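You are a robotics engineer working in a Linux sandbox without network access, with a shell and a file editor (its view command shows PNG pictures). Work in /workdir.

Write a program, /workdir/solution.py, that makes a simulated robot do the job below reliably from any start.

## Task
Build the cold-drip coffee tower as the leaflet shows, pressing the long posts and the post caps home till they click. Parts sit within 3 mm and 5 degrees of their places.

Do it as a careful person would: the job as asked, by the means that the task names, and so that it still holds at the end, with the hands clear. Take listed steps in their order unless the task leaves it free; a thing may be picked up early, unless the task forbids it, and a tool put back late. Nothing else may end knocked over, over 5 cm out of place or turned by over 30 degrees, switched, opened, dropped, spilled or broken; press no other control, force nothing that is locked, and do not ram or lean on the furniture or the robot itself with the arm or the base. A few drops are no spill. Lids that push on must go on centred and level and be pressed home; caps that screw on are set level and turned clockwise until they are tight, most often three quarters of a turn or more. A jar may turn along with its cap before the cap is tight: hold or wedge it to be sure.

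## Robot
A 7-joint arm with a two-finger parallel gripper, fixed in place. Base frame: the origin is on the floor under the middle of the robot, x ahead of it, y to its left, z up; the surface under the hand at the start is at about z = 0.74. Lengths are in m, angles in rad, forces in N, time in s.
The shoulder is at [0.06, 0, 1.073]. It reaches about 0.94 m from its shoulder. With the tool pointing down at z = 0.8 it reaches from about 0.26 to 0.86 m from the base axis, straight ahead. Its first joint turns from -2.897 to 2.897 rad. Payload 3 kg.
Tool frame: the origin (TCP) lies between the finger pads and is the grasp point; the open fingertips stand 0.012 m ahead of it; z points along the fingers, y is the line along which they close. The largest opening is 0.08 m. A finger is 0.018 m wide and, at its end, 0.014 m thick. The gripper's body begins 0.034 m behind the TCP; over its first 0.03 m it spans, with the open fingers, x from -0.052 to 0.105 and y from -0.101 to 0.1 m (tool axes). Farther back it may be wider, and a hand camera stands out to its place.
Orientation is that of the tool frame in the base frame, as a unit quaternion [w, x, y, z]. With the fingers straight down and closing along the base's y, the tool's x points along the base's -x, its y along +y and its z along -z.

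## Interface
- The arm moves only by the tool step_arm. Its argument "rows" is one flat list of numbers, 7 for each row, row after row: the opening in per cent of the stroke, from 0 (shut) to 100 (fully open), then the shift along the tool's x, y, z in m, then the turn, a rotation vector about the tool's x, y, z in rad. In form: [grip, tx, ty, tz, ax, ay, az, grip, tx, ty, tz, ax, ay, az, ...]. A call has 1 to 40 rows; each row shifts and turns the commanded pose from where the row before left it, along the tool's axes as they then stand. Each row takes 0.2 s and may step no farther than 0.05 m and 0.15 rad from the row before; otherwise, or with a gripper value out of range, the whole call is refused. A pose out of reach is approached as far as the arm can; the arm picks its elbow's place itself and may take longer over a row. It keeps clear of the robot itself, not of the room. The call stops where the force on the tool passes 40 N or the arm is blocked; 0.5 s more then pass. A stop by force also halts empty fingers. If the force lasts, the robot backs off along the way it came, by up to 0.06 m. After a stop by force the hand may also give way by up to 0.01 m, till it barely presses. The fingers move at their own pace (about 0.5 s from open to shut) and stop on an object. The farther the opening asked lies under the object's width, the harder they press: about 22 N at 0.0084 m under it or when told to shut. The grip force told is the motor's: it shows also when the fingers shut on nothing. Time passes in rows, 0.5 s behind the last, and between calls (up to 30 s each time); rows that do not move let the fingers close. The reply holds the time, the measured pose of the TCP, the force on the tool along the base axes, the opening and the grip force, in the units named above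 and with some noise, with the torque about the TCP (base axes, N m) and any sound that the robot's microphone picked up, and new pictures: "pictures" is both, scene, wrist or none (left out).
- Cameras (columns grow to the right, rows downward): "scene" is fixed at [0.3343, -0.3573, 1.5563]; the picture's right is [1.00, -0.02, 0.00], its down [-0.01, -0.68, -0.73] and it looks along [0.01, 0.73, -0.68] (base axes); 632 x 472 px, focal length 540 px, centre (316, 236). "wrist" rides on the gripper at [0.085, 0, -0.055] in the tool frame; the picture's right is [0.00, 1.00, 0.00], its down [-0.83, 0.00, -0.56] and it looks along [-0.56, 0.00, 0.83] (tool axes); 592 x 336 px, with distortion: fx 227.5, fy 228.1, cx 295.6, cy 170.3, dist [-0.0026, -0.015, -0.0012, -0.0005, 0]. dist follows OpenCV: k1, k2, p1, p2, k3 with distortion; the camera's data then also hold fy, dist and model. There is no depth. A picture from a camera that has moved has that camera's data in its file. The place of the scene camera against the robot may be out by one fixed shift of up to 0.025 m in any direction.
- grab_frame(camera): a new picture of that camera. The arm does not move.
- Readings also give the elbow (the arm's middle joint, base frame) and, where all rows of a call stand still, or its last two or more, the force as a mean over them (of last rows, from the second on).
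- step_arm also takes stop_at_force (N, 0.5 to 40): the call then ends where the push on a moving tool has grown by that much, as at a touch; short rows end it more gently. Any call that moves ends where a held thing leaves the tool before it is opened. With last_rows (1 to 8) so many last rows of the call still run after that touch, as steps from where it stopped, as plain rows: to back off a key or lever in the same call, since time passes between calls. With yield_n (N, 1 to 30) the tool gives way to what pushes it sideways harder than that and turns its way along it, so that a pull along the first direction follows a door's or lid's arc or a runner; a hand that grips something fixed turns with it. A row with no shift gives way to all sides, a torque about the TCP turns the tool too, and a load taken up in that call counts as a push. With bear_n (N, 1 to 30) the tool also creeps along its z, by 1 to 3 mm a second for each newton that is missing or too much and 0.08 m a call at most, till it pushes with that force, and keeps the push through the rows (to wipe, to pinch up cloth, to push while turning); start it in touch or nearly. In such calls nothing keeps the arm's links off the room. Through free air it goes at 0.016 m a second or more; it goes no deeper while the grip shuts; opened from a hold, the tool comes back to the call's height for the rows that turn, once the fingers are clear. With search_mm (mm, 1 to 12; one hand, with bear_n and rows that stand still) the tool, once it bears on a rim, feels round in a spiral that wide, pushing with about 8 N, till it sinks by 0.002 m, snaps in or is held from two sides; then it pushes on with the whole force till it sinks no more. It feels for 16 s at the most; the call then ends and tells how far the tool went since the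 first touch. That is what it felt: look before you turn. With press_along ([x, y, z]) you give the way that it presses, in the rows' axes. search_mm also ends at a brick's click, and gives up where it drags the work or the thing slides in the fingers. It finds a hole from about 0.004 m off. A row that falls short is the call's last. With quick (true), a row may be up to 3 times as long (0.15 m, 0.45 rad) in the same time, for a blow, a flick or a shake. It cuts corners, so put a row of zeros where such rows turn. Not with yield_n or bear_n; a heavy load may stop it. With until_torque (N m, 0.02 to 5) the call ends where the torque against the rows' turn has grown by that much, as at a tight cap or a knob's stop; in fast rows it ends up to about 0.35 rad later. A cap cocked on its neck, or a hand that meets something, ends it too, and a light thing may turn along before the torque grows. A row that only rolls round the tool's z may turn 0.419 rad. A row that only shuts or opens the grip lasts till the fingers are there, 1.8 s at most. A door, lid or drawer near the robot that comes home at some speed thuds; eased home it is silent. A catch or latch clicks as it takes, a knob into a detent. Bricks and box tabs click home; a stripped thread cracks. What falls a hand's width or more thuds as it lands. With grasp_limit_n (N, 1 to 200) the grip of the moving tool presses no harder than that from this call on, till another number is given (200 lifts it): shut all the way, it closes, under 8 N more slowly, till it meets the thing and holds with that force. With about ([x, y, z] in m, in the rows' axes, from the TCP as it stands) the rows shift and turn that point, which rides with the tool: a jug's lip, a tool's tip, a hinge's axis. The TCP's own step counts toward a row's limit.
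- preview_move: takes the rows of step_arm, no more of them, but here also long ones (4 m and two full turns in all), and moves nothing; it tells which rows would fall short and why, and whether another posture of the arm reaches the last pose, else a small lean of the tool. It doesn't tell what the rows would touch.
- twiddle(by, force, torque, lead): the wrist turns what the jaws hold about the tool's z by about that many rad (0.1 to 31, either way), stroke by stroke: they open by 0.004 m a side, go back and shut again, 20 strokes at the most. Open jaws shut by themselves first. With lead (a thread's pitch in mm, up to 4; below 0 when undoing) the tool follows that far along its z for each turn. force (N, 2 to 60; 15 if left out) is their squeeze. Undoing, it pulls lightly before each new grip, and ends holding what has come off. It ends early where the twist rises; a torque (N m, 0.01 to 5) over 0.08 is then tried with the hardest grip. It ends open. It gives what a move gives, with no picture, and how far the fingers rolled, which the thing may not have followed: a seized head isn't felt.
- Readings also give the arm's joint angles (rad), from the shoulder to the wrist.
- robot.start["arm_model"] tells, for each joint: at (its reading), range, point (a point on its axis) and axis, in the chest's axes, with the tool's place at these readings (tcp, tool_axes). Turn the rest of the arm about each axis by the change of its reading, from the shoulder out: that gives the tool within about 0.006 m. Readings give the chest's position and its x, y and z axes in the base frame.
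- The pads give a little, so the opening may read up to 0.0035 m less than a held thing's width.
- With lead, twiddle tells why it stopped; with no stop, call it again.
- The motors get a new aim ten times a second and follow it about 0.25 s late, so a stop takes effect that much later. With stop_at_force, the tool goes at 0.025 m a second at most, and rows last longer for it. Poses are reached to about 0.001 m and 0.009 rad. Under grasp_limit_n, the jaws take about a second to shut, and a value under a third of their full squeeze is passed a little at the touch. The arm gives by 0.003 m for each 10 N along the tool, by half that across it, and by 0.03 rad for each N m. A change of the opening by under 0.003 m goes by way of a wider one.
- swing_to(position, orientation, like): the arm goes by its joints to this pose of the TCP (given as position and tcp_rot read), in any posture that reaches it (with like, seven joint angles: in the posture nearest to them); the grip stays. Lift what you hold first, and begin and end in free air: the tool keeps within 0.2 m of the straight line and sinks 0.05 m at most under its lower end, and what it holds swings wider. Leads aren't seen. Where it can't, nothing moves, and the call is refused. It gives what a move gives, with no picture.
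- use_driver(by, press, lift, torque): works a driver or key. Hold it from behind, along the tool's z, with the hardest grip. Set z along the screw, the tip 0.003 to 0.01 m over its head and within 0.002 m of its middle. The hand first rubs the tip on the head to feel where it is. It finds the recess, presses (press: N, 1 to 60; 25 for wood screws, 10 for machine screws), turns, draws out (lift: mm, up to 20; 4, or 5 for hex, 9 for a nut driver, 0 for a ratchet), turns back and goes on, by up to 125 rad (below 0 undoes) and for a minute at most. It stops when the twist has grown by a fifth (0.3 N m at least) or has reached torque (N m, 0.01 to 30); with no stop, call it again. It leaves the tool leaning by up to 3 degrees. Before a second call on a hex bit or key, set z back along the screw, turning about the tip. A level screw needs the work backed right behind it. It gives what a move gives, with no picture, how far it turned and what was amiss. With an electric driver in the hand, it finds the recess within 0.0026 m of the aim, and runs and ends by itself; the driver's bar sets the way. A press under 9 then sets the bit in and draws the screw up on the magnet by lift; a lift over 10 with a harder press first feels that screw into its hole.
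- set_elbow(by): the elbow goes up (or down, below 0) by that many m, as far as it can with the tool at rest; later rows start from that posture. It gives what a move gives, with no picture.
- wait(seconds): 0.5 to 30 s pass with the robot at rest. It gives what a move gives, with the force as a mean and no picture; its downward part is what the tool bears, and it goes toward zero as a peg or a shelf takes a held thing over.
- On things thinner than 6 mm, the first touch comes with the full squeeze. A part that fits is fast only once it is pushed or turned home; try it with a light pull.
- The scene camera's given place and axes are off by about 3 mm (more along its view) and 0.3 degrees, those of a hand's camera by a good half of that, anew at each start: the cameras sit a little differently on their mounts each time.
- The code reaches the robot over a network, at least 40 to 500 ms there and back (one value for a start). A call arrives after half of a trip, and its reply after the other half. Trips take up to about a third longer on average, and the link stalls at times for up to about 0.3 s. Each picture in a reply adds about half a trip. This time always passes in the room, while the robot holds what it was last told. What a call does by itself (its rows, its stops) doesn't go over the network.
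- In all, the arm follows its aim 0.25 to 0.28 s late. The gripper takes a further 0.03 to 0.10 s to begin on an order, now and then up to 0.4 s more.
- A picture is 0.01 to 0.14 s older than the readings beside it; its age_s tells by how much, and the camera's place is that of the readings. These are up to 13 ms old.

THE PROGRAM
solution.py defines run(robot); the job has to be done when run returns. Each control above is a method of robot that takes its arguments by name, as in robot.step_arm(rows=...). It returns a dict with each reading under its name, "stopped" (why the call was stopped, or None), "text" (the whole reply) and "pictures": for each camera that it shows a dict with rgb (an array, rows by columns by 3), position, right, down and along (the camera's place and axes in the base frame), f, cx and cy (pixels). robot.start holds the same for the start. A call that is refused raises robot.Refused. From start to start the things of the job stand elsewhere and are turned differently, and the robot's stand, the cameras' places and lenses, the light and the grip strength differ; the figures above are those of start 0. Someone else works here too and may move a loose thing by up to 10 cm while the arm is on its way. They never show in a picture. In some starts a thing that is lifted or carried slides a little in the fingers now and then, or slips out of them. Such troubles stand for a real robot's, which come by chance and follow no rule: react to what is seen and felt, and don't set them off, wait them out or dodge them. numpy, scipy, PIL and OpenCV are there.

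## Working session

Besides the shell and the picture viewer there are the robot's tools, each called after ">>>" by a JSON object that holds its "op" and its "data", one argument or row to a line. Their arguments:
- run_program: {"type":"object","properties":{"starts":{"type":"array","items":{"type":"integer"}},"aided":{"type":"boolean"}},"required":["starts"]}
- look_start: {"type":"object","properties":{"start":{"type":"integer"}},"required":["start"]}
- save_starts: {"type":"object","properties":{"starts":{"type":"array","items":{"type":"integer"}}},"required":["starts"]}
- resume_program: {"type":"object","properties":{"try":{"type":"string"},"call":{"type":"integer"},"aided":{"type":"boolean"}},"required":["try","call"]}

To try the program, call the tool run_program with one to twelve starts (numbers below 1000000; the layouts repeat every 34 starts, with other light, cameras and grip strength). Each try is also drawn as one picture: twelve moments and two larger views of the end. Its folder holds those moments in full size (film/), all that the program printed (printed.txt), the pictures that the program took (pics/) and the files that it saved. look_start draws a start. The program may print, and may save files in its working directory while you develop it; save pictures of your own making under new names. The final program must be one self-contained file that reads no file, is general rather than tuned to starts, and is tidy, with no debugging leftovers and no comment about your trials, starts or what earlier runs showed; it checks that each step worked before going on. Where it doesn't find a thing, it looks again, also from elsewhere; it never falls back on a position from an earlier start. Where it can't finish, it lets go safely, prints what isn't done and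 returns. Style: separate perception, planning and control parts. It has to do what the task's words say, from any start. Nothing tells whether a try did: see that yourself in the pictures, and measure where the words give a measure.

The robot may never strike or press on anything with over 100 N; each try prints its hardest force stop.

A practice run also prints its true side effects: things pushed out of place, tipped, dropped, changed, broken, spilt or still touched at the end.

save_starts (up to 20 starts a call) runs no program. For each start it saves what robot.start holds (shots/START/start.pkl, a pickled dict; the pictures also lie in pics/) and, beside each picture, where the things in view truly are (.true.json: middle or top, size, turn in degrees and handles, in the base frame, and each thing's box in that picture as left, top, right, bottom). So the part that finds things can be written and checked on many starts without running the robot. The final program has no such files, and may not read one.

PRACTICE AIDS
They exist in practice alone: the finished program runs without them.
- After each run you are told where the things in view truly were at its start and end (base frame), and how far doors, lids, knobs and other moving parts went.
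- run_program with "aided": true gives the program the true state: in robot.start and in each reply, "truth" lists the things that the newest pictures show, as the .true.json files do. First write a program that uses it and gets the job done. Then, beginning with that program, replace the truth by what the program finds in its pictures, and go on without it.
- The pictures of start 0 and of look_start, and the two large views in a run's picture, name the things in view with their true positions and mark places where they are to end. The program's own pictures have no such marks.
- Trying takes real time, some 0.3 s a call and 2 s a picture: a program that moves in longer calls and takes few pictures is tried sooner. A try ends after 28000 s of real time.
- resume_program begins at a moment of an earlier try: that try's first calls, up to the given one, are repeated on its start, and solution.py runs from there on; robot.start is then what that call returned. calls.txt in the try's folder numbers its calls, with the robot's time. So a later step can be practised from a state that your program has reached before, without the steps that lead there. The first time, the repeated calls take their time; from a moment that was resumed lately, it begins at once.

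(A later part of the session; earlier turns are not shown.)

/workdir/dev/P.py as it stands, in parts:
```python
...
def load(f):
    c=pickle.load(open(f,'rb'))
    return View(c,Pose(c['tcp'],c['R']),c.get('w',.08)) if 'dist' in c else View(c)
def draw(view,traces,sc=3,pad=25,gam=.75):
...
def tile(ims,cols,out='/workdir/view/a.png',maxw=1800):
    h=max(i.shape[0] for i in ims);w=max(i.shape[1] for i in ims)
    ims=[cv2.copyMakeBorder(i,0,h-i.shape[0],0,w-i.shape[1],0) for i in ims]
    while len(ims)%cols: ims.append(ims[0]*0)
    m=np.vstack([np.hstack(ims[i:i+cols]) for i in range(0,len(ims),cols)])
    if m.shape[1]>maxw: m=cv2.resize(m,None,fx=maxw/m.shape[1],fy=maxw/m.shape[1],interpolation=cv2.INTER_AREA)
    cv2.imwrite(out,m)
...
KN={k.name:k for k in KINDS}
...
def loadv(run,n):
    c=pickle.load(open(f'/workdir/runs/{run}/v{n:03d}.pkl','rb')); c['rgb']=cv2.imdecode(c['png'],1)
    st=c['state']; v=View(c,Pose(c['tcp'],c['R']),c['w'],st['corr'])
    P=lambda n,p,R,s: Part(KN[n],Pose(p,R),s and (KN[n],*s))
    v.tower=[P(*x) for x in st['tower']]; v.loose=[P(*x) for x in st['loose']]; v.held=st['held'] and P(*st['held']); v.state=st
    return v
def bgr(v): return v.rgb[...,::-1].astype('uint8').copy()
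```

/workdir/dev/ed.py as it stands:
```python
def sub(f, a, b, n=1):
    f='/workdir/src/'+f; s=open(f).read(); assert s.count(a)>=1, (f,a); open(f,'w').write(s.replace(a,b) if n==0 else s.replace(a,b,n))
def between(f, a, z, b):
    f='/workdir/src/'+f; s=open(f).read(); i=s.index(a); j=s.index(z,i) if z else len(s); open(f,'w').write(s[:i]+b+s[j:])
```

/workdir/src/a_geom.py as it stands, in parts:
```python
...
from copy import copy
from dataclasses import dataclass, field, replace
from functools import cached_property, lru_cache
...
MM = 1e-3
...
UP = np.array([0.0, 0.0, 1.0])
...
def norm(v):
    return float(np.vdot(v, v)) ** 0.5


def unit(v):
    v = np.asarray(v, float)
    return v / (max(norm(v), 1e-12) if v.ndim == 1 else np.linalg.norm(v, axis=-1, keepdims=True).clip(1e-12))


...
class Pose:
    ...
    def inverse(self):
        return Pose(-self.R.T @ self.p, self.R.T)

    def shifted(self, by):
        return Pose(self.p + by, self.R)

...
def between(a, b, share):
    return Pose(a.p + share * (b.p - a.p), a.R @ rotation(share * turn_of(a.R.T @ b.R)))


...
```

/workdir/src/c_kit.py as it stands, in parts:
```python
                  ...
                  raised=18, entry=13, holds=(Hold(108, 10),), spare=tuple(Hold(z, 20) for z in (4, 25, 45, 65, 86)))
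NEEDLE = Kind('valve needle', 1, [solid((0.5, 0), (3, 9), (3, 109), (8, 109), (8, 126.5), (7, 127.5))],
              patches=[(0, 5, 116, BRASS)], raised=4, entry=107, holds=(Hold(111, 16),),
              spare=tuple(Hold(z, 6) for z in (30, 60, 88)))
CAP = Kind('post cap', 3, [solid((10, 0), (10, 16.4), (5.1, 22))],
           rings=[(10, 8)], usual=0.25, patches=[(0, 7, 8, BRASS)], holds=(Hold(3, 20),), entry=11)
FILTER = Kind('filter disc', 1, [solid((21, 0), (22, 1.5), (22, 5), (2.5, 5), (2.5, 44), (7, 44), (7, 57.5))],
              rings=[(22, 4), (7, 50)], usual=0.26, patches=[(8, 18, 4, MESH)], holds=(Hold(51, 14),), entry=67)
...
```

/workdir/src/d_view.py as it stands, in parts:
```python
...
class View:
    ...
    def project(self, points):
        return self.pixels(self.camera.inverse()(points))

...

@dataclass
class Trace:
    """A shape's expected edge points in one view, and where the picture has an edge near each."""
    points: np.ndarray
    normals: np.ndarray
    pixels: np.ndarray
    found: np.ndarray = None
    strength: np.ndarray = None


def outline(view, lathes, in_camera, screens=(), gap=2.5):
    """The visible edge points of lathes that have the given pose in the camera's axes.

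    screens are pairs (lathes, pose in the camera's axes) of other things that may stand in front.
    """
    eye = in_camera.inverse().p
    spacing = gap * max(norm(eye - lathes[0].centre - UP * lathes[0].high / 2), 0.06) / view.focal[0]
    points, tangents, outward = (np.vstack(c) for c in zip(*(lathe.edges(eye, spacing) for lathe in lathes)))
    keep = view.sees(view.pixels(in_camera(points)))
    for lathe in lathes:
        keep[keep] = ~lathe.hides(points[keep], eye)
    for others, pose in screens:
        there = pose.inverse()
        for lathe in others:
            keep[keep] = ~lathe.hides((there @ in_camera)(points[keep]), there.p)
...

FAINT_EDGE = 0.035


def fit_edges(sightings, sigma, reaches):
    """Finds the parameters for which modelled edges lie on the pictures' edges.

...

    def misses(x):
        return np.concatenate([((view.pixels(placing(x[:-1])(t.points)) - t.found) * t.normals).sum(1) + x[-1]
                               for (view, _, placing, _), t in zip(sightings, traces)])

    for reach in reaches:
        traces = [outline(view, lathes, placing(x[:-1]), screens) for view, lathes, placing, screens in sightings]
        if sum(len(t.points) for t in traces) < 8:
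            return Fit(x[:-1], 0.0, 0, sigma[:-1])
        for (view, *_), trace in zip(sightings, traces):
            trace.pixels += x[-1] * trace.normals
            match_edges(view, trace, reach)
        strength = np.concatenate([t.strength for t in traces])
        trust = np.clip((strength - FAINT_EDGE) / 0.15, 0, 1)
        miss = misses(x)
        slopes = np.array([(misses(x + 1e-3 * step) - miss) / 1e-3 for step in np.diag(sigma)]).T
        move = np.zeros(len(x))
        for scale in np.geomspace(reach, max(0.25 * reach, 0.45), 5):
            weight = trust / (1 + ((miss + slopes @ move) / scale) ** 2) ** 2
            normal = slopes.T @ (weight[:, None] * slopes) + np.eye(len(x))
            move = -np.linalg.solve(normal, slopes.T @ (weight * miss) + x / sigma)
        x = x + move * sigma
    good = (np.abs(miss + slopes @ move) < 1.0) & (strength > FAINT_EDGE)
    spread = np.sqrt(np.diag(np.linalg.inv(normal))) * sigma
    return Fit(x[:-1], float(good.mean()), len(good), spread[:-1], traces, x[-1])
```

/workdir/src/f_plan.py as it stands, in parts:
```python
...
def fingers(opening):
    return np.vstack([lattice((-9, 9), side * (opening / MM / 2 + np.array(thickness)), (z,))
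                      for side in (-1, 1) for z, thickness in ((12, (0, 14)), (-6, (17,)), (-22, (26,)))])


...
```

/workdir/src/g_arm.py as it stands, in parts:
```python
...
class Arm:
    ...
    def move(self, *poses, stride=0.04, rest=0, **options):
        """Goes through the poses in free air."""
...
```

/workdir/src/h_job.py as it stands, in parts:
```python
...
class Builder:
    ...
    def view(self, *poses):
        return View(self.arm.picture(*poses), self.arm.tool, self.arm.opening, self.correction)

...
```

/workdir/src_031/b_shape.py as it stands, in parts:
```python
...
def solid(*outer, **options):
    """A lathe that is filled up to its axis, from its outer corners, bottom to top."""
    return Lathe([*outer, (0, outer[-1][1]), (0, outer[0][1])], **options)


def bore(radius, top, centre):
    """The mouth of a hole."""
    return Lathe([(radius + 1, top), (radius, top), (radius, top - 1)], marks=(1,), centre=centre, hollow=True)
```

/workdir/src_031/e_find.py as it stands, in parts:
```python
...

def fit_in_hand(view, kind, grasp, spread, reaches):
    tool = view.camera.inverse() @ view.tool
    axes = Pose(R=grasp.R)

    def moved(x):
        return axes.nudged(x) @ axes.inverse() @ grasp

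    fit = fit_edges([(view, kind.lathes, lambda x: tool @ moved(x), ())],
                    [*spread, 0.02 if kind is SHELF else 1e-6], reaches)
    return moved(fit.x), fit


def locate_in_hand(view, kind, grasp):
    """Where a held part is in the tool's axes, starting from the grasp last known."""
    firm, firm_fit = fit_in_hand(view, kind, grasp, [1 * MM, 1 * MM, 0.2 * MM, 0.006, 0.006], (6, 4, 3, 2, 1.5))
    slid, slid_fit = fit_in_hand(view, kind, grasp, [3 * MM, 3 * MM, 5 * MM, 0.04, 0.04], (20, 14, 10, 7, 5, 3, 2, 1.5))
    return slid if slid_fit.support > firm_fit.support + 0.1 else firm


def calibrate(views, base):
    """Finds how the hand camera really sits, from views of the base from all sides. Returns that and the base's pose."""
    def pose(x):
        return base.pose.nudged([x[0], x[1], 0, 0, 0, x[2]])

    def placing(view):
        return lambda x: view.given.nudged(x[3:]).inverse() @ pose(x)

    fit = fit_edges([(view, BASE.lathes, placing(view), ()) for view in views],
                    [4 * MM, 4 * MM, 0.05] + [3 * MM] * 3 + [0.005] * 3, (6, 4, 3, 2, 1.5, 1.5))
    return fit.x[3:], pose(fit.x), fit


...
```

```bash
cd /workdir/dev; cat > slides2.py <<'E'
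import pickle,numpy as np,collections
res=pickle.load(open('/tmp/slides0.pkl','rb'))+pickle.load(open('/tmp/slides1.pkl','rb'))
print(len(res)); G=collections.defaultdict(list)
for run,n,k,firm,R in res:
    far=[r for r in R if abs(r[0])>2.0]; near=max([firm[2]]+[r[3] for r in R if abs(r[0])<=2.0])
    b=max(far,key=lambda r:r[3]) if far else (0,0,0,-99)
    G[k].append((b[3]-near,run,n,firm,near,b))
for k,L in G.items():
    L.sort(key=lambda x:-x[0]); print(k,len(L),'median margin %.1f, median near %.1f'%(np.median([x[0] for x in L]),np.median([x[4] for x in L])))
    for x in L:
        if x[0]>-0.5: print('   %5.1f %s:%d firm %.2f/%d/%.1f near %.1f  best %.1f mm %.2f/%d/%.1f'%(x[0],x[1],x[2],*x[3],x[4],*x[5]))
E
python slides2.py
```

```text
897
long post 266 median margin -2.6, median near 5.7
     9.1 032_start81:30 firm 0.86/117/-2.9 near -2.9  best 3.0 mm 0.93/124/6.2
     6.5 031_start73:35 firm 0.74/114/-4.5 near 4.8  best 20.9 mm 0.90/126/11.3
     5.3 032_start81:39 firm 0.65/79/-1.2 near 1.7  best 17.3 mm 0.77/92/7.0
     3.0 032_start81:29 firm 0.76/113/0.9 near 5.8  best 5.9 mm 0.80/126/8.7
     2.7 032_start77:46 firm 0.93/132/76.0 near 76.1  best 2.0 mm 0.91/140/78.8
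     2.6 032_start81:75 firm 0.85/93/8.2 near 8.6  best 3.3 mm 0.91/91/11.1
     1.7 029_start72:84 firm 0.88/106/21.4 near 21.4  best 2.6 mm 0.98/108/23.1
     1.3 031_start75:40 firm 0.71/17/-0.2 near -0.1  best 5.9 mm 0.88/16/1.2
     0.4 027_start39:36 firm 0.89/115/10.6 near 12.0  best 2.3 mm 0.87/119/12.4
     0.0 031_start72:42 firm 0.97/169/26.4 near 26.7  best 2.3 mm 0.97/175/26.7
    -0.0 027_start39:31 firm 0.92/92/5.0 near 5.0  best 4.3 mm 0.94/94/5.0
    -0.1 031_start72:48 firm 0.98/166/26.2 near 26.9  best 2.2 mm 0.98/172/26.9
    -0.1 032_start80:45 firm 0.59/80/3.5 near 4.3  best 2.5 mm 0.67/81/4.1
    -0.2 027_start39:35 firm 0.95/115/6.7 near 10.3  best 2.1 mm 0.97/117/10.0
    -0.2 032_start78:21 firm 0.91/113/8.8 near 9.4  best 2.5 mm 0.89/117/9.2
    -0.3 031_start72:36 firm 0.82/38/10.0 near 10.0  best 2.2 mm 0.80/40/9.7
    -0.3 032_start82:21 firm 0.94/78/4.2 near 4.2  best 3.1 mm 0.96/76/3.8
    -0.5 031_start72:43 firm 0.99/169/27.8 near 27.8  best 2.2 mm 0.97/175/27.4
glass carafe 50 median margin -44.9, median near 58.9
funnel lid 51 median margin -92.8, median near 70.6
    56.2 032_start80:61 firm 0.21/119/-20.9 near 13.2  best 4.2 mm 0.99/120/69.4
     5.8 026_start20:41 firm 1.00/122/69.3 near 69.3  best 3.3 mm 1.00/122/75.2
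     0.3 026_start20:42 firm 1.00/122/63.7 near 70.6  best 2.4 mm 0.99/123/70.8
round shelf 72 median margin -199.6, median near 176.7
   217.9 027_start65:42 firm 0.33/357/-14.5 near -2.1  best 5.6 mm 0.95/404/215.8
   164.9 027_start49:49 firm 0.48/361/28.3 near 28.3  best 3.4 mm 0.95/389/193.2
grounds cylinder 36 median margin -110.9, median near 143.3
filter disc 35 median margin -19.9, median near 42.5
     0.7 032_start79:50 firm 0.59/152/21.6 near 33.3  best 4.7 mm 0.70/146/34.0
shower lid 37 median margin -59.1, median near 90.2
short post 177 median margin -5.3, median near 14.7
    13.7 032_start82:69 firm 0.65/63/4.3 near 4.9  best 7.2 mm 0.74/90/18.6
    13.2 032_start78:91 firm 0.74/112/-2.4 near -2.1  best 6.7 mm 0.79/120/11.1
    10.6 032_start78:87 firm 0.80/99/1.4 near 1.7  best 14.9 mm 0.87/109/12.3
     6.3 032_start78:90 firm 0.69/113/3.6 near 6.0  best 8.0 mm 0.92/118/12.3
     5.6 032_start78:88 firm 0.84/104/5.6 near 5.6  best 11.8 mm 0.91/110/11.2
     5.2 032_start82:71 firm 0.28/61/-4.9 near -3.3  best 18.6 mm 0.47/106/1.9
     4.8 032_start78:89 firm 0.77/108/5.3 near 6.4  best 11.0 mm 0.89/113/11.2
     3.6 032_start78:92 firm 0.87/107/8.9 near 8.9  best 2.5 mm 0.91/112/12.6
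     2.8 032_start82:76 firm 0.77/62/13.3 near 16.7  best 2.6 mm 0.94/62/19.4
     1.2 032_start82:77 firm 0.60/63/13.4 near 13.4  best 4.3 mm 0.80/74/14.7
     0.7 032_start80:95 firm 0.89/105/4.0 near 8.0  best 6.1 mm 0.98/100/8.7
post cap 113 median margin -21.2, median near 23.1
    28.0 032_start77:129 firm 0.46/52/0.9 near 0.9  best 2.4 mm 1.00/53/28.9
    -0.3 027_start49:80 firm 0.88/33/9.8 near 9.8  best 2.2 mm 0.91/33/9.5
    -0.4 032_start77:128 firm 1.00/50/20.8 near 21.0  best 2.4 mm 1.00/50/20.6
water flask 20 median margin -87.2, median near 92.9
     2.2 027_start49:93 firm 0.53/376/28.3 near 28.3  best 2.4 mm 0.52/377/30.5
flask lid 20 median margin -88.0, median near 70.7
    29.9 027_start65:90 firm 0.61/194/41.7 near 41.7  best 2.9 mm 0.73/186/71.6
     2.9 027_start41:93 firm 0.83/133/36.3 near 37.9  best 3.1 mm 0.89/133/40.8
valve needle 20 median margin -12.3, median near 12.9
     4.3 025_start4:101 firm 0.80/79/3.9 near 3.9  best 9.2 mm 0.84/80/8.2
     1.7 025_start16:98 firm 0.85/114/5.6 near 6.7  best 2.3 mm 0.84/114/8.4
     0.1 025_start22:101 firm 0.79/75/2.7 near 2.7  best 13.8 mm 0.79/81/2.8
```

```bash
cd /workdir/dev; grep -n "\.spread\|\.traces" ../src/*.py; python - <<'E'
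from ed import *
between('d_view.py','@dataclass\nclass Fit:','FAINT_EDGE = ','''@dataclass
class Fit:
    """The parameters found, and for each edge point: its miss in pixels, how that changes with each, and the edge's strength."""
    x: np.ndarray
    miss: np.ndarray
    slopes: np.ndarray
    strength: np.ndarray

    @property
    def count(self):
        return len(self.miss)

    @property
    def support(self):
        """The share of the points that lie on an edge."""
        return np.sum((np.abs(self.miss) < 1.0) & (self.strength > FAINT_EDGE)) / max(self.count, 1)

    def witnesses(self, shift):
        """How many more points speak for the fit than against it, of those that this shift would move."""
        moved = np.clip((np.abs(self.slopes[:, :3] @ shift) - 0.15) / 0.4, 0, 1)
        return moved @ (np.exp(-(self.miss ** 2)) * np.clip((self.strength - 0.02) / 0.1, 0, 1) - 0.3)


''')
sub('d_view.py','''            return Fit(x[:-1], 0.0, 0, sigma[:-1])
''','''            return Fit(x[:-1], np.zeros(0), np.zeros((0, len(x))), np.zeros(0))
''')
between('d_view.py','    good = (np.abs(miss + slopes','','''    return Fit(x[:-1], miss + slopes @ move, slopes / sigma, strength)
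''')
sub('d_view.py','FAINT_EDGE = 0.035\n\n\n','')
sub('d_view.py','@dataclass\nclass Fit:','FAINT_EDGE = 0.035\n\n\n@dataclass\nclass Fit:')
sub('a_geom.py','dataclass, field, replace','dataclass, replace')
between('e_find.py','def locate_in_hand','def calibrate','''def slide_in_hand(view, kind, grasp):
    """The shift, in the tool's axes, by which the view shows a held part to have slid down in the fingers."""
    down = unit(view.tool.R.T @ -UP * [1, 0, 1])
    held_at = UP * grasp.inverse().p[2]

    def tried(slide, spread):
        pose, fit = fit_in_hand(view, kind, grasp.shifted(slide * down), spread, (7, 5, 3, 2, 1.5))
        slide = (pose(held_at) - grasp(held_at)) @ down
        return fit.witnesses(grasp.R.T @ down * MM) - 0.1 * abs(slide) / MM, slide

    merit, slide = max(tried(slide * MM, [1 * MM, 1 * MM, 1.5 * MM, 0.015, 0.015]) for slide in range(0, 24, 3))
    return slide * down * (merit > 2.2 + 1.05 * tried(0.0, FIRM_GRASP)[0])


def locate_in_hand(view, kind, grasp):
    """Where a held part is in the tool's axes, starting from the grasp last known."""
    grasp = grasp.shifted(slide_in_hand(view, kind, grasp))
    firm, firm_fit = fit_in_hand(view, kind, grasp, FIRM_GRASP, (6, 4, 3, 2, 1.5))
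    loose, loose_fit = fit_in_hand(view, kind, grasp, LOOSE_GRASP, (20, 14, 10, 7, 5, 3, 2, 1.5))
    return loose if loose_fit.support > firm_fit.support + 0.1 else firm


''')
sub('e_find.py','def fit_in_hand(','''FIRM_GRASP = [1 * MM, 1 * MM, 0.2 * MM, 0.006, 0.006]
LOOSE_GRASP = [3 * MM, 3 * MM, 5 * MM, 0.04, 0.04]


def fit_in_hand(''')
E
cat >> P.py <<'E'
_fe=fit_edges; _me=match_edges; _tr=[]
def match_edges(view,trace,reach): _me(view,trace,reach); _tr.append(trace)
def fit_edges(sightings,sigma,reaches):
    _tr.clear(); f=_fe(sightings,sigma,reaches); f.traces=_tr[-len(sightings):] if f.count else []; return f
E
cat > slides.py <<'E'
from P import *
import glob,re
runs=sorted(glob.glob('/workdir/runs/02[5-9]_*')+glob.glob('/workdir/runs/03[0-2]_*'))
for d in runs[int(sys.argv[1])::2]:
    if not os.path.exists(d+'/log.txt'): continue
    run=os.path.basename(d)
    for n in sorted({int(x) for x in re.findall(r'v(\d+) inhand',open(d+'/log.txt').read())}):
        try: v=loadv(run,n)
        except Exception as e: continue
        if not v.held: continue
        k,g=v.held.kind,v.held.pose
        s=slide_in_hand(v,k,g); g2=g.shifted(s)
        firm,ff=fit_in_hand(v,k,g2,FIRM_GRASP,(6,4,3,2,1.5)); loose,lf=fit_in_hand(v,k,g2,LOOSE_GRASP,(20,14,10,7,5,3,2,1.5))
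        L=lf.support>ff.support+.1
        if norm(s)>1.8*MM or L: print(run[:3]+'_'+run[9:],n,k.name,'slide %.1f'%(s@(v.tool.R.T@-UP)*1e3),'firm %.2f/%d'%(ff.support,ff.count),*(('LOOSE %.2f/%d'%(lf.support,lf.count),(loose.p-firm.p)*1e3) if L else ()))
E
export OMP_NUM_THREADS=1; time (python slides.py 0 > /tmp/s0 & python slides.py 1 >/tmp/s1; wait); sort /tmp/s0 /tmp/s1 -k3,4 -s
```

```text
032_79 50 filter disc slide 4.7 firm 0.68/149
027_41 93 flask lid slide 3.1 firm 0.92/132
027_65 89 flask lid slide -0.5 firm 0.63/185 LOOSE 0.77/188 [ 0.63  0.03 -0.5 ]
027_65 90 flask lid slide 2.9 firm 0.73/184
026_20 42 funnel lid slide 2.4 firm 1.00/121
032_80 61 funnel lid slide 4.2 firm 0.98/120
025_22 37 glass carafe slide -0.0 firm 0.68/217 LOOSE 0.78/216 [0.13 0.32 0.38]
029_72 89 long post slide 0.0 firm 0.74/108 LOOSE 0.90/108 [-3.12  1.49  3.97]
031_73 35 long post slide 20.9 firm 0.90/126
032_81 29 long post slide 5.9 firm 0.65/126 LOOSE 0.82/124 [0.3  0.02 0.64]
032_81 30 long post slide 3.0 firm 0.93/124
032_81 39 long post slide 17.3 firm 0.81/91
032_81 74 long post slide 1.9 firm 0.75/96 LOOSE 0.87/94 [-2.32  0.06  3.02]
032_81 75 long post slide 3.3 firm 0.88/91
026_13 28 long post slide 0.0 firm 0.76/80 LOOSE 0.88/82 [1.42 0.24 0.79]
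026_13 31 long post slide 0.0 firm 0.76/80 LOOSE 0.86/81 [2.85 0.07 0.47]
031_72 36 long post slide 0.0 firm 0.82/38 LOOSE 0.95/37 [ 0.22  1.52 -4.58]
031_72 37 long post slide -0.1 firm 0.71/38 LOOSE 0.86/37 [-1.01  1.94  3.22]
031_74 33 long post slide 0.5 firm 0.82/103 LOOSE 1.00/101 [ 1.13 -0.04 -2.71]
032_80 45 long post slide 0.0 firm 0.59/80 LOOSE 0.79/70 [-2.8   2.18 -4.34]
027_49 24 post cap slide 0.0 firm 0.86/36 LOOSE 1.00/36 [ 0.9   0.01 -0.81]
032_77 129 post cap slide 2.4 firm 1.00/53
027_49 49 round shelf slide 3.4 firm 0.95/389
027_65 42 round shelf slide 5.6 firm 0.97/402
027_41 68 short post slide 0.0 firm 0.82/100 LOOSE 0.95/101 [ 0.07 -0.12  0.84]
032_78 87 short post slide 14.9 firm 0.87/109
032_78 88 short post slide 11.8 firm 0.74/111
032_78 89 short post slide 11.0 firm 0.88/112
032_78 90 short post slide 8.0 firm 0.82/119
032_78 91 short post slide 6.7 firm 0.66/119
032_78 92 short post slide 2.5 firm 0.70/115 LOOSE 0.90/111 [-4.42 -0.12  2.05]
032_80 95 short post slide 3.7 firm 0.97/102
032_82 69 short post slide 7.2 firm 0.63/89 LOOSE 0.98/84 [ 7.89  0.55 -3.65]
032_82 70 short post slide -1.3 firm 0.32/69 LOOSE 0.61/67 [-4.43 -4.06  0.18]
032_82 71 short post slide 18.6 firm 0.50/108
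032_82 76 short post slide 2.6 firm 0.78/63 LOOSE 0.96/67 [-4.27  0.02  2.77]
032_82 77 short post slide 0.0 firm 0.60/63 LOOSE 0.86/65 [-8.03  1.29  2.28]
025_16 98 valve needle slide 2.3 firm 0.85/114
025_22 101 valve needle slide 0.0 firm 0.79/75 LOOSE 0.90/81 [ 9.82 -0.21 -2.15]
025_4 101 valve needle slide 9.2 firm 0.78/78
real	2m27.962s
user	4m15.153s
sys	0m1.515s
```

```bash
cd /workdir/dev; cat > slide.py <<'E'
from P import *
ims=[]
for a in sys.argv[1:]:
  run,ns=a.split(':')
  for n in ns.split(','):
    v=loadv(run,int(n)); k,g=v.held.kind,v.held.pose; p=locate_in_hand(v,k,g)
    f0=fit_in_hand(v,k,g,FIRM_GRASP,(6,4,3,2,1.5))[1]; f1=fit_in_hand(v,k,p,FIRM_GRASP,(2,1.5))[1]
    print(run,n,k.name,(p.p-g.p)*1e3,'%.2f %.2f'%(f0.support,f1.support))
    ims+=[draw(v,f0.traces,4,12),draw(v,f1.traces,4,12)]
tile(ims,len(ims) if len(ims)<9 else 8)
E
python slide.py 025_start4:101 025_start22:101 032_start79:50 032_start81:29
```

```text
025_start4 101 valve needle [ 0.35 -0.63  9.22] 0.80 0.78
025_start22 101 valve needle [10.62 -0.3  -2.07] 0.79 0.93
032_start79 50 filter disc [-2.22 -0.4   4.61] 0.59 0.71
032_start81 29 long post [-2.16 -0.45  4.63] 0.76 0.81
```

View /workdir/view/a.png

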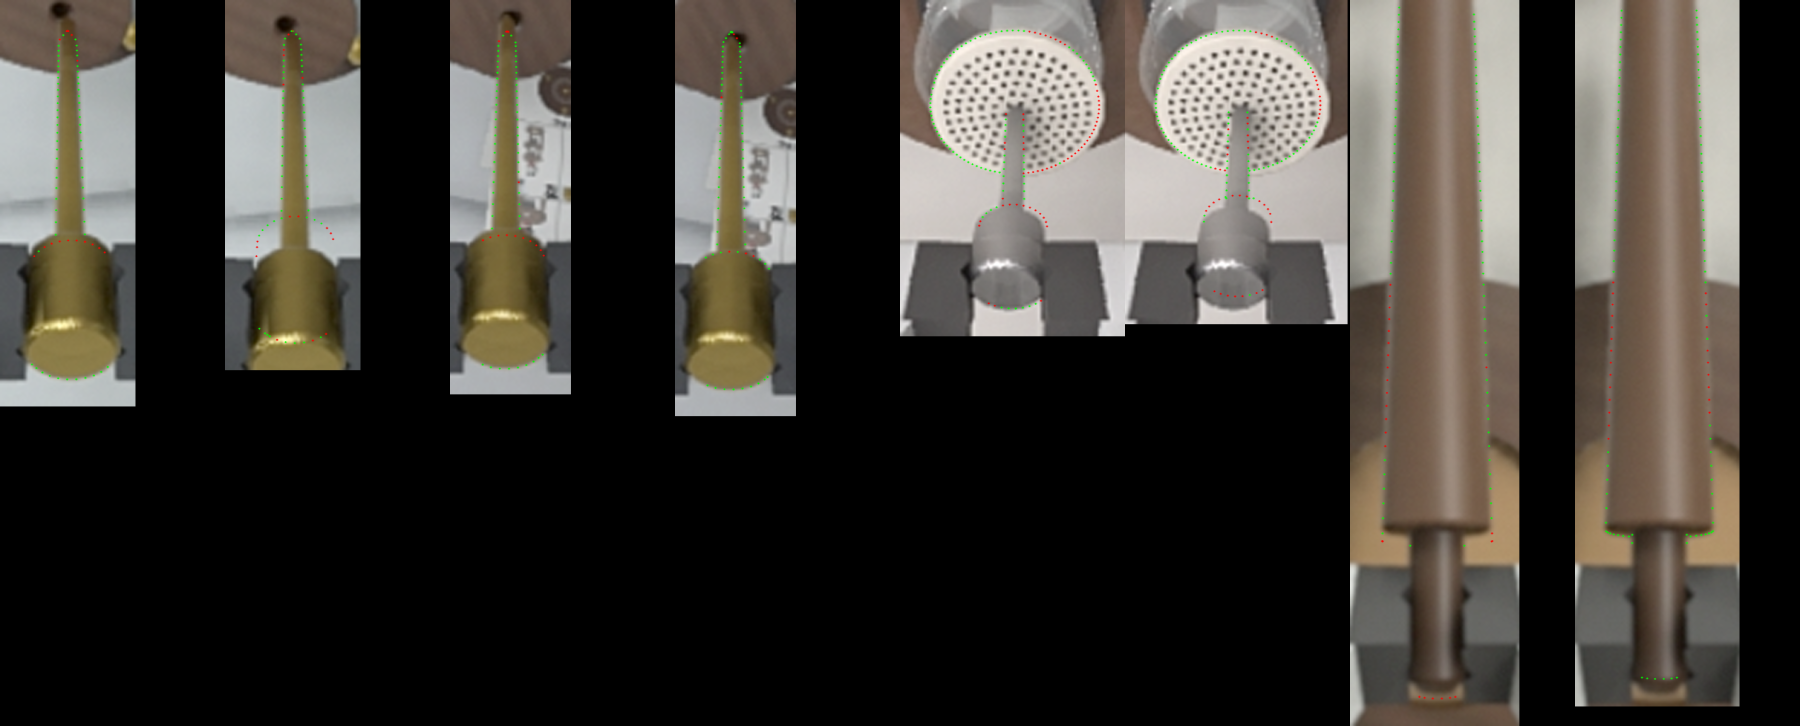

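```bash
cd /workdir/dev; python - <<'E'
import json
for s in (0,3):
  for f in ('scene','wrist'):
    for t in json.load(open(f'/workdir/shots/{s}/pics/000_{f}.true.json'))['things']:
        if t['name'] in('valve needle','filter disc','post cap','flask lid','short post'): print({k:v for k,v in t.items() if k!='box'})
E
cat > tune.py <<'E'
from P import *
import glob,re
name=sys.argv[1]
V=[]
for d in sorted(glob.glob('/workdir/runs/02[5-9]_*')+glob.glob('/workdir/runs/03[0-2]_*')):
    if not os.path.exists(d+'/log.txt'): continue
    L=open(d+'/log.txt').read()
    for m in re.finditer(r'TAKE %s call[^\n]*lean 0 pitch[^\n]*\n(.*?)(?=TAKE|TROUBLE|END)'%name,L,re.S):
        ns=sorted({int(x) for x in re.findall(r'v(\d+) inhand',m.group(1))})
        if ns:
            g=loadv(os.path.basename(d),ns[0]).held.pose
            for n in ns[:2]: v=loadv(os.path.basename(d),n); v.g=g; V.append(v)
V=V[::max(1,len(V)//24)]; print(len(V))
if name=='valve needle':
    x=np.array([3,109,8,126.5,7,127.5,9.]); mk=lambda x:[solid((0.5,0),(x[0],x[6]),(x[0],x[1]),(x[2],x[1]),(x[2],x[3]),(x[4],x[5]))]
elif name=='filter disc':
    x=np.array([21,22,5,2.5,44,7,57.5]); mk=lambda x:[solid((x[0],0),(x[1],1.5),(x[1],x[2]),(x[3],x[2]),(x[3],x[4]),(x[5],x[4]),(x[5],x[6]))]
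elif name=='post cap':
    x=np.array([10,16.4,5.1,22.]); mk=lambda x:[solid((x[0],0),(x[0],x[1]),(x[2],x[3]))]
elif name=='flask lid':
    x=np.array([28.8,8,19,27.8,20,4.5]); mk=lambda x:[solid((20, 0), (22, 2), (22, x[1]), (x[0], x[1]), (x[0], x[2]), (x[3], x[4])), bore(x[5], x[4], (0, 0, 0))]
def score(x):
    k=replace(KN[name],lathes=mk(x)); F=[fit_in_hand(v,k,v.g,FIRM_GRASP,(5,3,2,1.5))[1] for v in V]
    return np.mean([(np.exp(-f.miss**2)*(f.strength>FAINT_EDGE)).mean() for f in F])
b=score(x); print(x,b)
for st in (1,1,.5,.25):
    for i in range(len(x)):
        for sg in (1,-1):
            while True:
                y=x.copy().astype(float); y[i]+=sg*st; s=score(y)
                if s>b+.002: x,b=y,s
                else: break
    print(st,x,b)
E
export OMP_NUM_THREADS=1; (python tune.py 'valve needle'; python tune.py 'post cap') > /tmp/a & (python tune.py 'filter disc'; python tune.py 'flask lid') > /tmp/b; wait; cat /tmp/a /tmp/b
```

```text
{'name': 'short post', 'centre': [0.544, 0.336, 0.822], 'size': [0.02, 0.02, 0.129], 'yaw': -32.0, 'tilt': 0, 'foot_top_z': [0.758, 0.887]}
{'name': 'short post', 'centre': [0.591, 0.306, 0.822], 'size': [0.02, 0.02, 0.129], 'yaw': -32.0, 'tilt': 0, 'foot_top_z': [0.758, 0.887]}
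{'name': 'short post', 'centre': [0.639, 0.276, 0.822], 'size': [0.02, 0.02, 0.129], 'yaw': -32.0, 'tilt': 0, 'foot_top_z': [0.758, 0.887]}
{'name': 'filter disc', 'centre': [0.129, 0.574, 0.769], 'size': [0.044, 0.044, 0.058], 'yaw': -62.0, 'tilt': 0, 'foot_top_z': [0.74, 0.798]}
{'name': 'flask lid', 'centre': [0.2, 0.827, 0.75], 'size': [0.056, 0.056, 0.02], 'yaw': 119.0, 'tilt': 0, 'foot_top_z': [0.74, 0.76]}
{'name': 'valve needle', 'centre': [0.683, 0.247, 0.807], 'size': [0.016, 0.016, 0.127], 'yaw': -32.0, 'tilt': 1, 'foot_top_z': [0.744, 0.871]}
{'name': 'post cap', 'centre': [0.222, 0.403, 0.751], 'size': [0.02, 0.02, 0.022], 'yaw': 125.0, 'tilt': 0, 'foot_top_z': [0.74, 0.762]}
{'name': 'short post', 'centre': [0.544, 0.336, 0.822], 'size': [0.02, 0.02, 0.129], 'yaw': -32.0, 'tilt': 0, 'foot_top_z': [0.758, 0.887]}
{'name': 'short post', 'centre': [0.591, 0.306, 0.822], 'size': [0.02, 0.02, 0.129], 'yaw': -32.0, 'tilt': 0, 'foot_top_z': [0.758, 0.887]}
{'name': 'short post', 'centre': [0.639, 0.276, 0.822], 'size': [0.02, 0.02, 0.129], 'yaw': -32.0, 'tilt': 0, 'foot_top_z': [0.758, 0.887]}
{'name': 'filter disc', 'centre': [0.129, 0.574, 0.769], 'size': [0.044, 0.044, 0.058], 'yaw': -62.0, 'tilt': 0, 'foot_top_z': [0.74, 0.798]}
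{'name': 'flask lid', 'centre': [0.2, 0.827, 0.75], 'size': [0.056, 0.056, 0.02], 'yaw': 119.0, 'tilt': 0, 'foot_top_z': [0.74, 0.76]}
{'name': 'valve needle', 'centre': [0.683, 0.247, 0.807], 'size': [0.016, 0.016, 0.127], 'yaw': -32.0, 'tilt': 1, 'foot_top_z': [0.744, 0.871]}
{'name': 'post cap', 'centre': [0.222, 0.403, 0.751], 'size': [0.02, 0.02, 0.022], 'yaw': 125.0, 'tilt': 0, 'foot_top_z': [0.74, 0.762]}
{'name': 'short post', 'centre': [0.666, 0.289, 0.822], 'size': [0.02, 0.02, 0.129], 'yaw': -58.0, 'tilt': 0, 'foot_top_z': [0.758, 0.887]}
{'name': 'short post', 'centre': [0.696, 0.242, 0.822], 'size': [0.02, 0.02, 0.129], 'yaw': -58.0, 'tilt': 0, 'foot_top_z': [0.758, 0.887]}
{'name': 'short post', 'centre': [0.726, 0.195, 0.822], 'size': [0.02, 0.02, 0.129], 'yaw': -58.0, 'tilt': 0, 'foot_top_z': [0.758, 0.887]}
{'name': 'filter disc', 'centre': [0.242, 0.347, 0.769], 'size': [0.044, 0.044, 0.058], 'yaw': 136.0, 'tilt': 0, 'foot_top_z': [0.74, 0.798]}
{'name': 'flask lid', 'centre': [0.256, 0.758, 0.75], 'size': [0.056, 0.056, 0.02], 'yaw': 61.0, 'tilt': 0, 'foot_top_z': [0.74, 0.76]}
{'name': 'valve needle', 'centre': [0.754, 0.149, 0.807], 'size': [0.016, 0.016, 0.127], 'yaw': -58.0, 'tilt': 1, 'foot_top_z': [0.744, 0.871]}
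{'name': 'post cap', 'centre': [0.367, 0.389, 0.751], 'size': [0.02, 0.02, 0.022], 'yaw': 119.0, 'tilt': 0, 'foot_top_z': [0.74, 0.762]}
{'name': 'short post', 'centre': [0.666, 0.289, 0.822], 'size': [0.02, 0.02, 0.129], 'yaw': -58.0, 'tilt': 0, 'foot_top_z': [0.758, 0.887]}
{'name': 'short post', 'centre': [0.696, 0.242, 0.822], 'size': [0.02, 0.02, 0.129], 'yaw': -58.0, 'tilt': 0, 'foot_top_z': [0.758, 0.887]}
{'name': 'short post', 'centre': [0.726, 0.195, 0.822], 'size': [0.02, 0.02, 0.129], 'yaw': -58.0, 'tilt': 0, 'foot_top_z': [0.758, 0.887]}
{'name': 'filter disc', 'centre': [0.242, 0.347, 0.769], 'size': [0.044, 0.044, 0.058], 'yaw': 136.0, 'tilt': 0, 'foot_top_z': [0.74, 0.798]}
{'name': 'flask lid', 'centre': [0.256, 0.758, 0.75], 'size': [0.056, 0.056, 0.02], 'yaw': 61.0, 'tilt': 0, 'foot_top_z': [0.74, 0.76]}
{'name': 'valve needle', 'centre': [0.754, 0.149, 0.807], 'size': [0.016, 0.016, 0.127], 'yaw': -58.0, 'tilt': 1, 'foot_top_z': [0.744, 0.871]}
{'name': 'post cap', 'centre': [0.367, 0.389, 0.751], 'size': [0.02, 0.02, 0.022], 'yaw': 119.0, 'tilt': 0, 'foot_top_z': [0.74, 0.762]}
12
[  3.  109.    8.  126.5   7.  127.5   9. ] 0.8211650292983331
1 [  3.  108.    8.  126.5   6.  127.5   8. ] 0.8417447832873773
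1 [  3.  108.    8.  126.5   6.  127.5   8. ] 0.8417447832873773
0.5 [  3.  108.    8.  126.5   6.5 127.5   8. ] 0.8457184646568262
0.25 [  3.  108.    8.  126.5   6.5 127.5   8. ] 0.8457184646568262
25
[10.  16.4  5.1 22. ] 0.9062585136549736
1 [10.  17.4  5.1 22. ] 0.9199940714376333
1 [10.  17.4  5.1 22. ] 0.9199940714376333
0.5 [10.  16.9  5.6 22. ] 0.9268057112372012
0.25 [10.   17.15  5.6  22.  ] 0.9315681512693734
25
[21.  22.   5.   2.5 44.   7.  57.5] 0.7299961221940638
1 [21.  22.   5.   2.5 45.   7.  57.5] 0.7711418249605768
1 [21.  22.   5.   2.5 45.   7.  57.5] 0.7711418249605768
0.5 [21.  22.   5.   2.5 45.   7.  57.5] 0.7711418249605768
0.25 [21.  22.   5.   2.5 45.   7.  57.5] 0.7711418249605768
12
[28.8  8.  19.  27.8 20.   4.5] 0.7523679302752972
1 [29.8  7.  18.  28.8 19.   4.5] 0.8010162632976557
1 [29.8  7.  18.  28.8 19.   4.5] 0.8010162632976557
0.5 [29.8  6.5 18.  28.8 19.   5. ] 0.8109563882416037
0.25 [29.8   6.25 18.   28.3  19.    5.  ] 0.8315588027714543
```

```bash
cd /workdir/dev; python - <<'E'
from ed import *
sub('c_kit.py','solid((0.5, 0), (3, 9), (3, 109), (8, 109), (8, 126.5), (7, 127.5))','solid((0.5, 0), (3, 8), (3, 108), (8, 108), (8, 126.5), (6.5, 127.5))')
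sub('c_kit.py','(2.5, 44), (7, 44), (7, 57.5)','(2.5, 45), (7, 45), (7, 57.5)')
sub('c_kit.py','solid((10, 0), (10, 16.4), (5.1, 22))','solid((10, 0), (10, 17), (5.6, 22))')
E
python slide.py 025_start4:101 032_start79:50 027_start41:93 027_start65:90
```

```text
025_start4 101 valve needle [ 6.95 -0.54 -2.71] 0.80 0.94
032_start79 50 filter disc [0.45 0.03 0.02] 0.62 0.72
027_start41 93 flask lid [-1.75 -2.41  2.38] 0.83 0.70
027_start65 90 flask lid [-0.16 -0.42  3.16] 0.61 0.74
```

View /workdir/view/a.png

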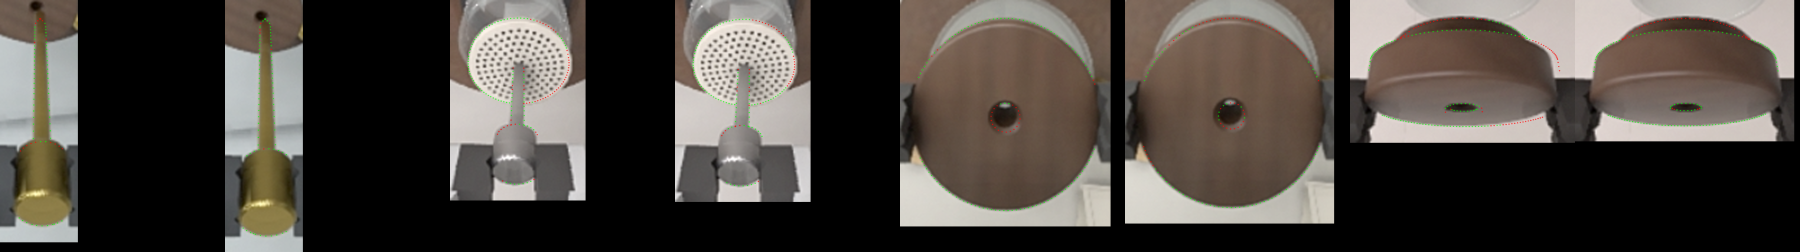

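```bash
cd /workdir/dev; cat > nd2.py <<'E'
from P import *
import glob,re
name='valve needle'; ims=[]
for d in sorted(glob.glob('/workdir/runs/02[5-9]_*')+glob.glob('/workdir/runs/03[0-2]_*')):
    if not os.path.exists(d+'/log.txt'): continue
    L=open(d+'/log.txt').read()
    for m in re.finditer(r'TAKE %s call[^\n]*lean 0 pitch[^\n]*\n(.*?)(?=TAKE|TROUBLE|END)'%name,L,re.S):
        ns=sorted({int(x) for x in re.findall(r'v(\d+) inhand',m.group(1))})
        if ns:
            g=loadv(os.path.basename(d),ns[0]).held.pose; o=[]
            for n in ns[:2]:
                v=loadv(os.path.basename(d),n)
                p,f=fit_in_hand(v,NEEDLE,g,LOOSE_GRASP,(8,5,3,2,1.5)); q,h=fit_in_hand(v,NEEDLE,g,FIRM_GRASP,(6,4,3,2,1.5))
                o.append('%s %s %.2f|%s %.2f'%(((p.p-g.p)*1e3).round(1),((p([0,0,.12])-g([0,0,.12]))*1e3).round(1),f.support,((q.p-g.p)*1e3).round(1),h.support))
                if n==ns[0]:
                    c=v.project((v.tool@q).p).astype(int); sc=8; lo=c-[12,12]
                    im=cv2.resize(bgr(v)[lo[1]:lo[1]+36,lo[0]:lo[0]+24],None,fx=sc,fy=sc,interpolation=cv2.INTER_CUBIC)
                    for pp in h.traces[0].pixels: cv2.circle(im,tuple(np.round(((pp-lo+.5)*sc-.5)*16).astype(int)),24,(0,0,255),-1,cv2.LINE_AA,4)
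                    ims.append(im)
            print(os.path.basename(d),*o,'touches',len(re.findall('touch',m.group(1))))
tile(ims,len(ims))
E
python nd2.py
```

```text
027_start39 [-1.7 -1.2  0.7] [-1.3  1.1  0.6] 0.90|[-0.5 -0.6  0.1] 0.85 [-2.1 -0.5  0.4] [-1.7  1.6  0.3] 0.95|[-1.6  0.   0.2] 0.98 touches 0
027_start41 [ 0.7 -1.4 -0. ] [-0.3 -0.9 -0. ] 0.89|[-0.3 -1.3 -0. ] 0.89 [ 2.7 -1.7 -0.1] [ 0.1 -1.1 -0.1] 0.90|[-0.1 -1.5  0. ] 0.96 touches 0
027_start49 [-4.  -1.2 -0.1] [-0.2 -0.1  0. ] 0.92|[-0.3 -0.9 -0. ] 0.87 [ 1.6 -1.4  0.1] [-0.6 -0.4  0.1] 0.90|[-0.3 -1.2 -0. ] 0.83 touches 0
027_start65 [ 0.4 -0.5 -0.1] [-0.7 -0.2 -0.1] 0.89|[-0.7 -0.5 -0. ] 0.85 [-1.1 -0.6 -0.2] [-0.3  0.1 -0.2] 0.91|[-0.7 -0.5 -0. ] 0.93 touches 0
032_start80 [ 0.6 -1.   0. ] [-0.6  0.4  0.1] 0.94|[-0.4 -0.7 -0. ] 0.92 [-0.9 -1.2 -0.1] [-0.4 -0.1 -0.1] 0.95|[-0.7 -1.  -0. ] 0.95 touches 0
032_start81 [-0.2  1.5  0.2] [-0.7  1.7  0.2] 0.88|[-0.3  1.6 -0. ] 0.86 [-2.5  1.2  0.2] [-1.5  1.3  0.2] 0.92|[-1.5  1.2 -0. ] 0.90 touches 0
```

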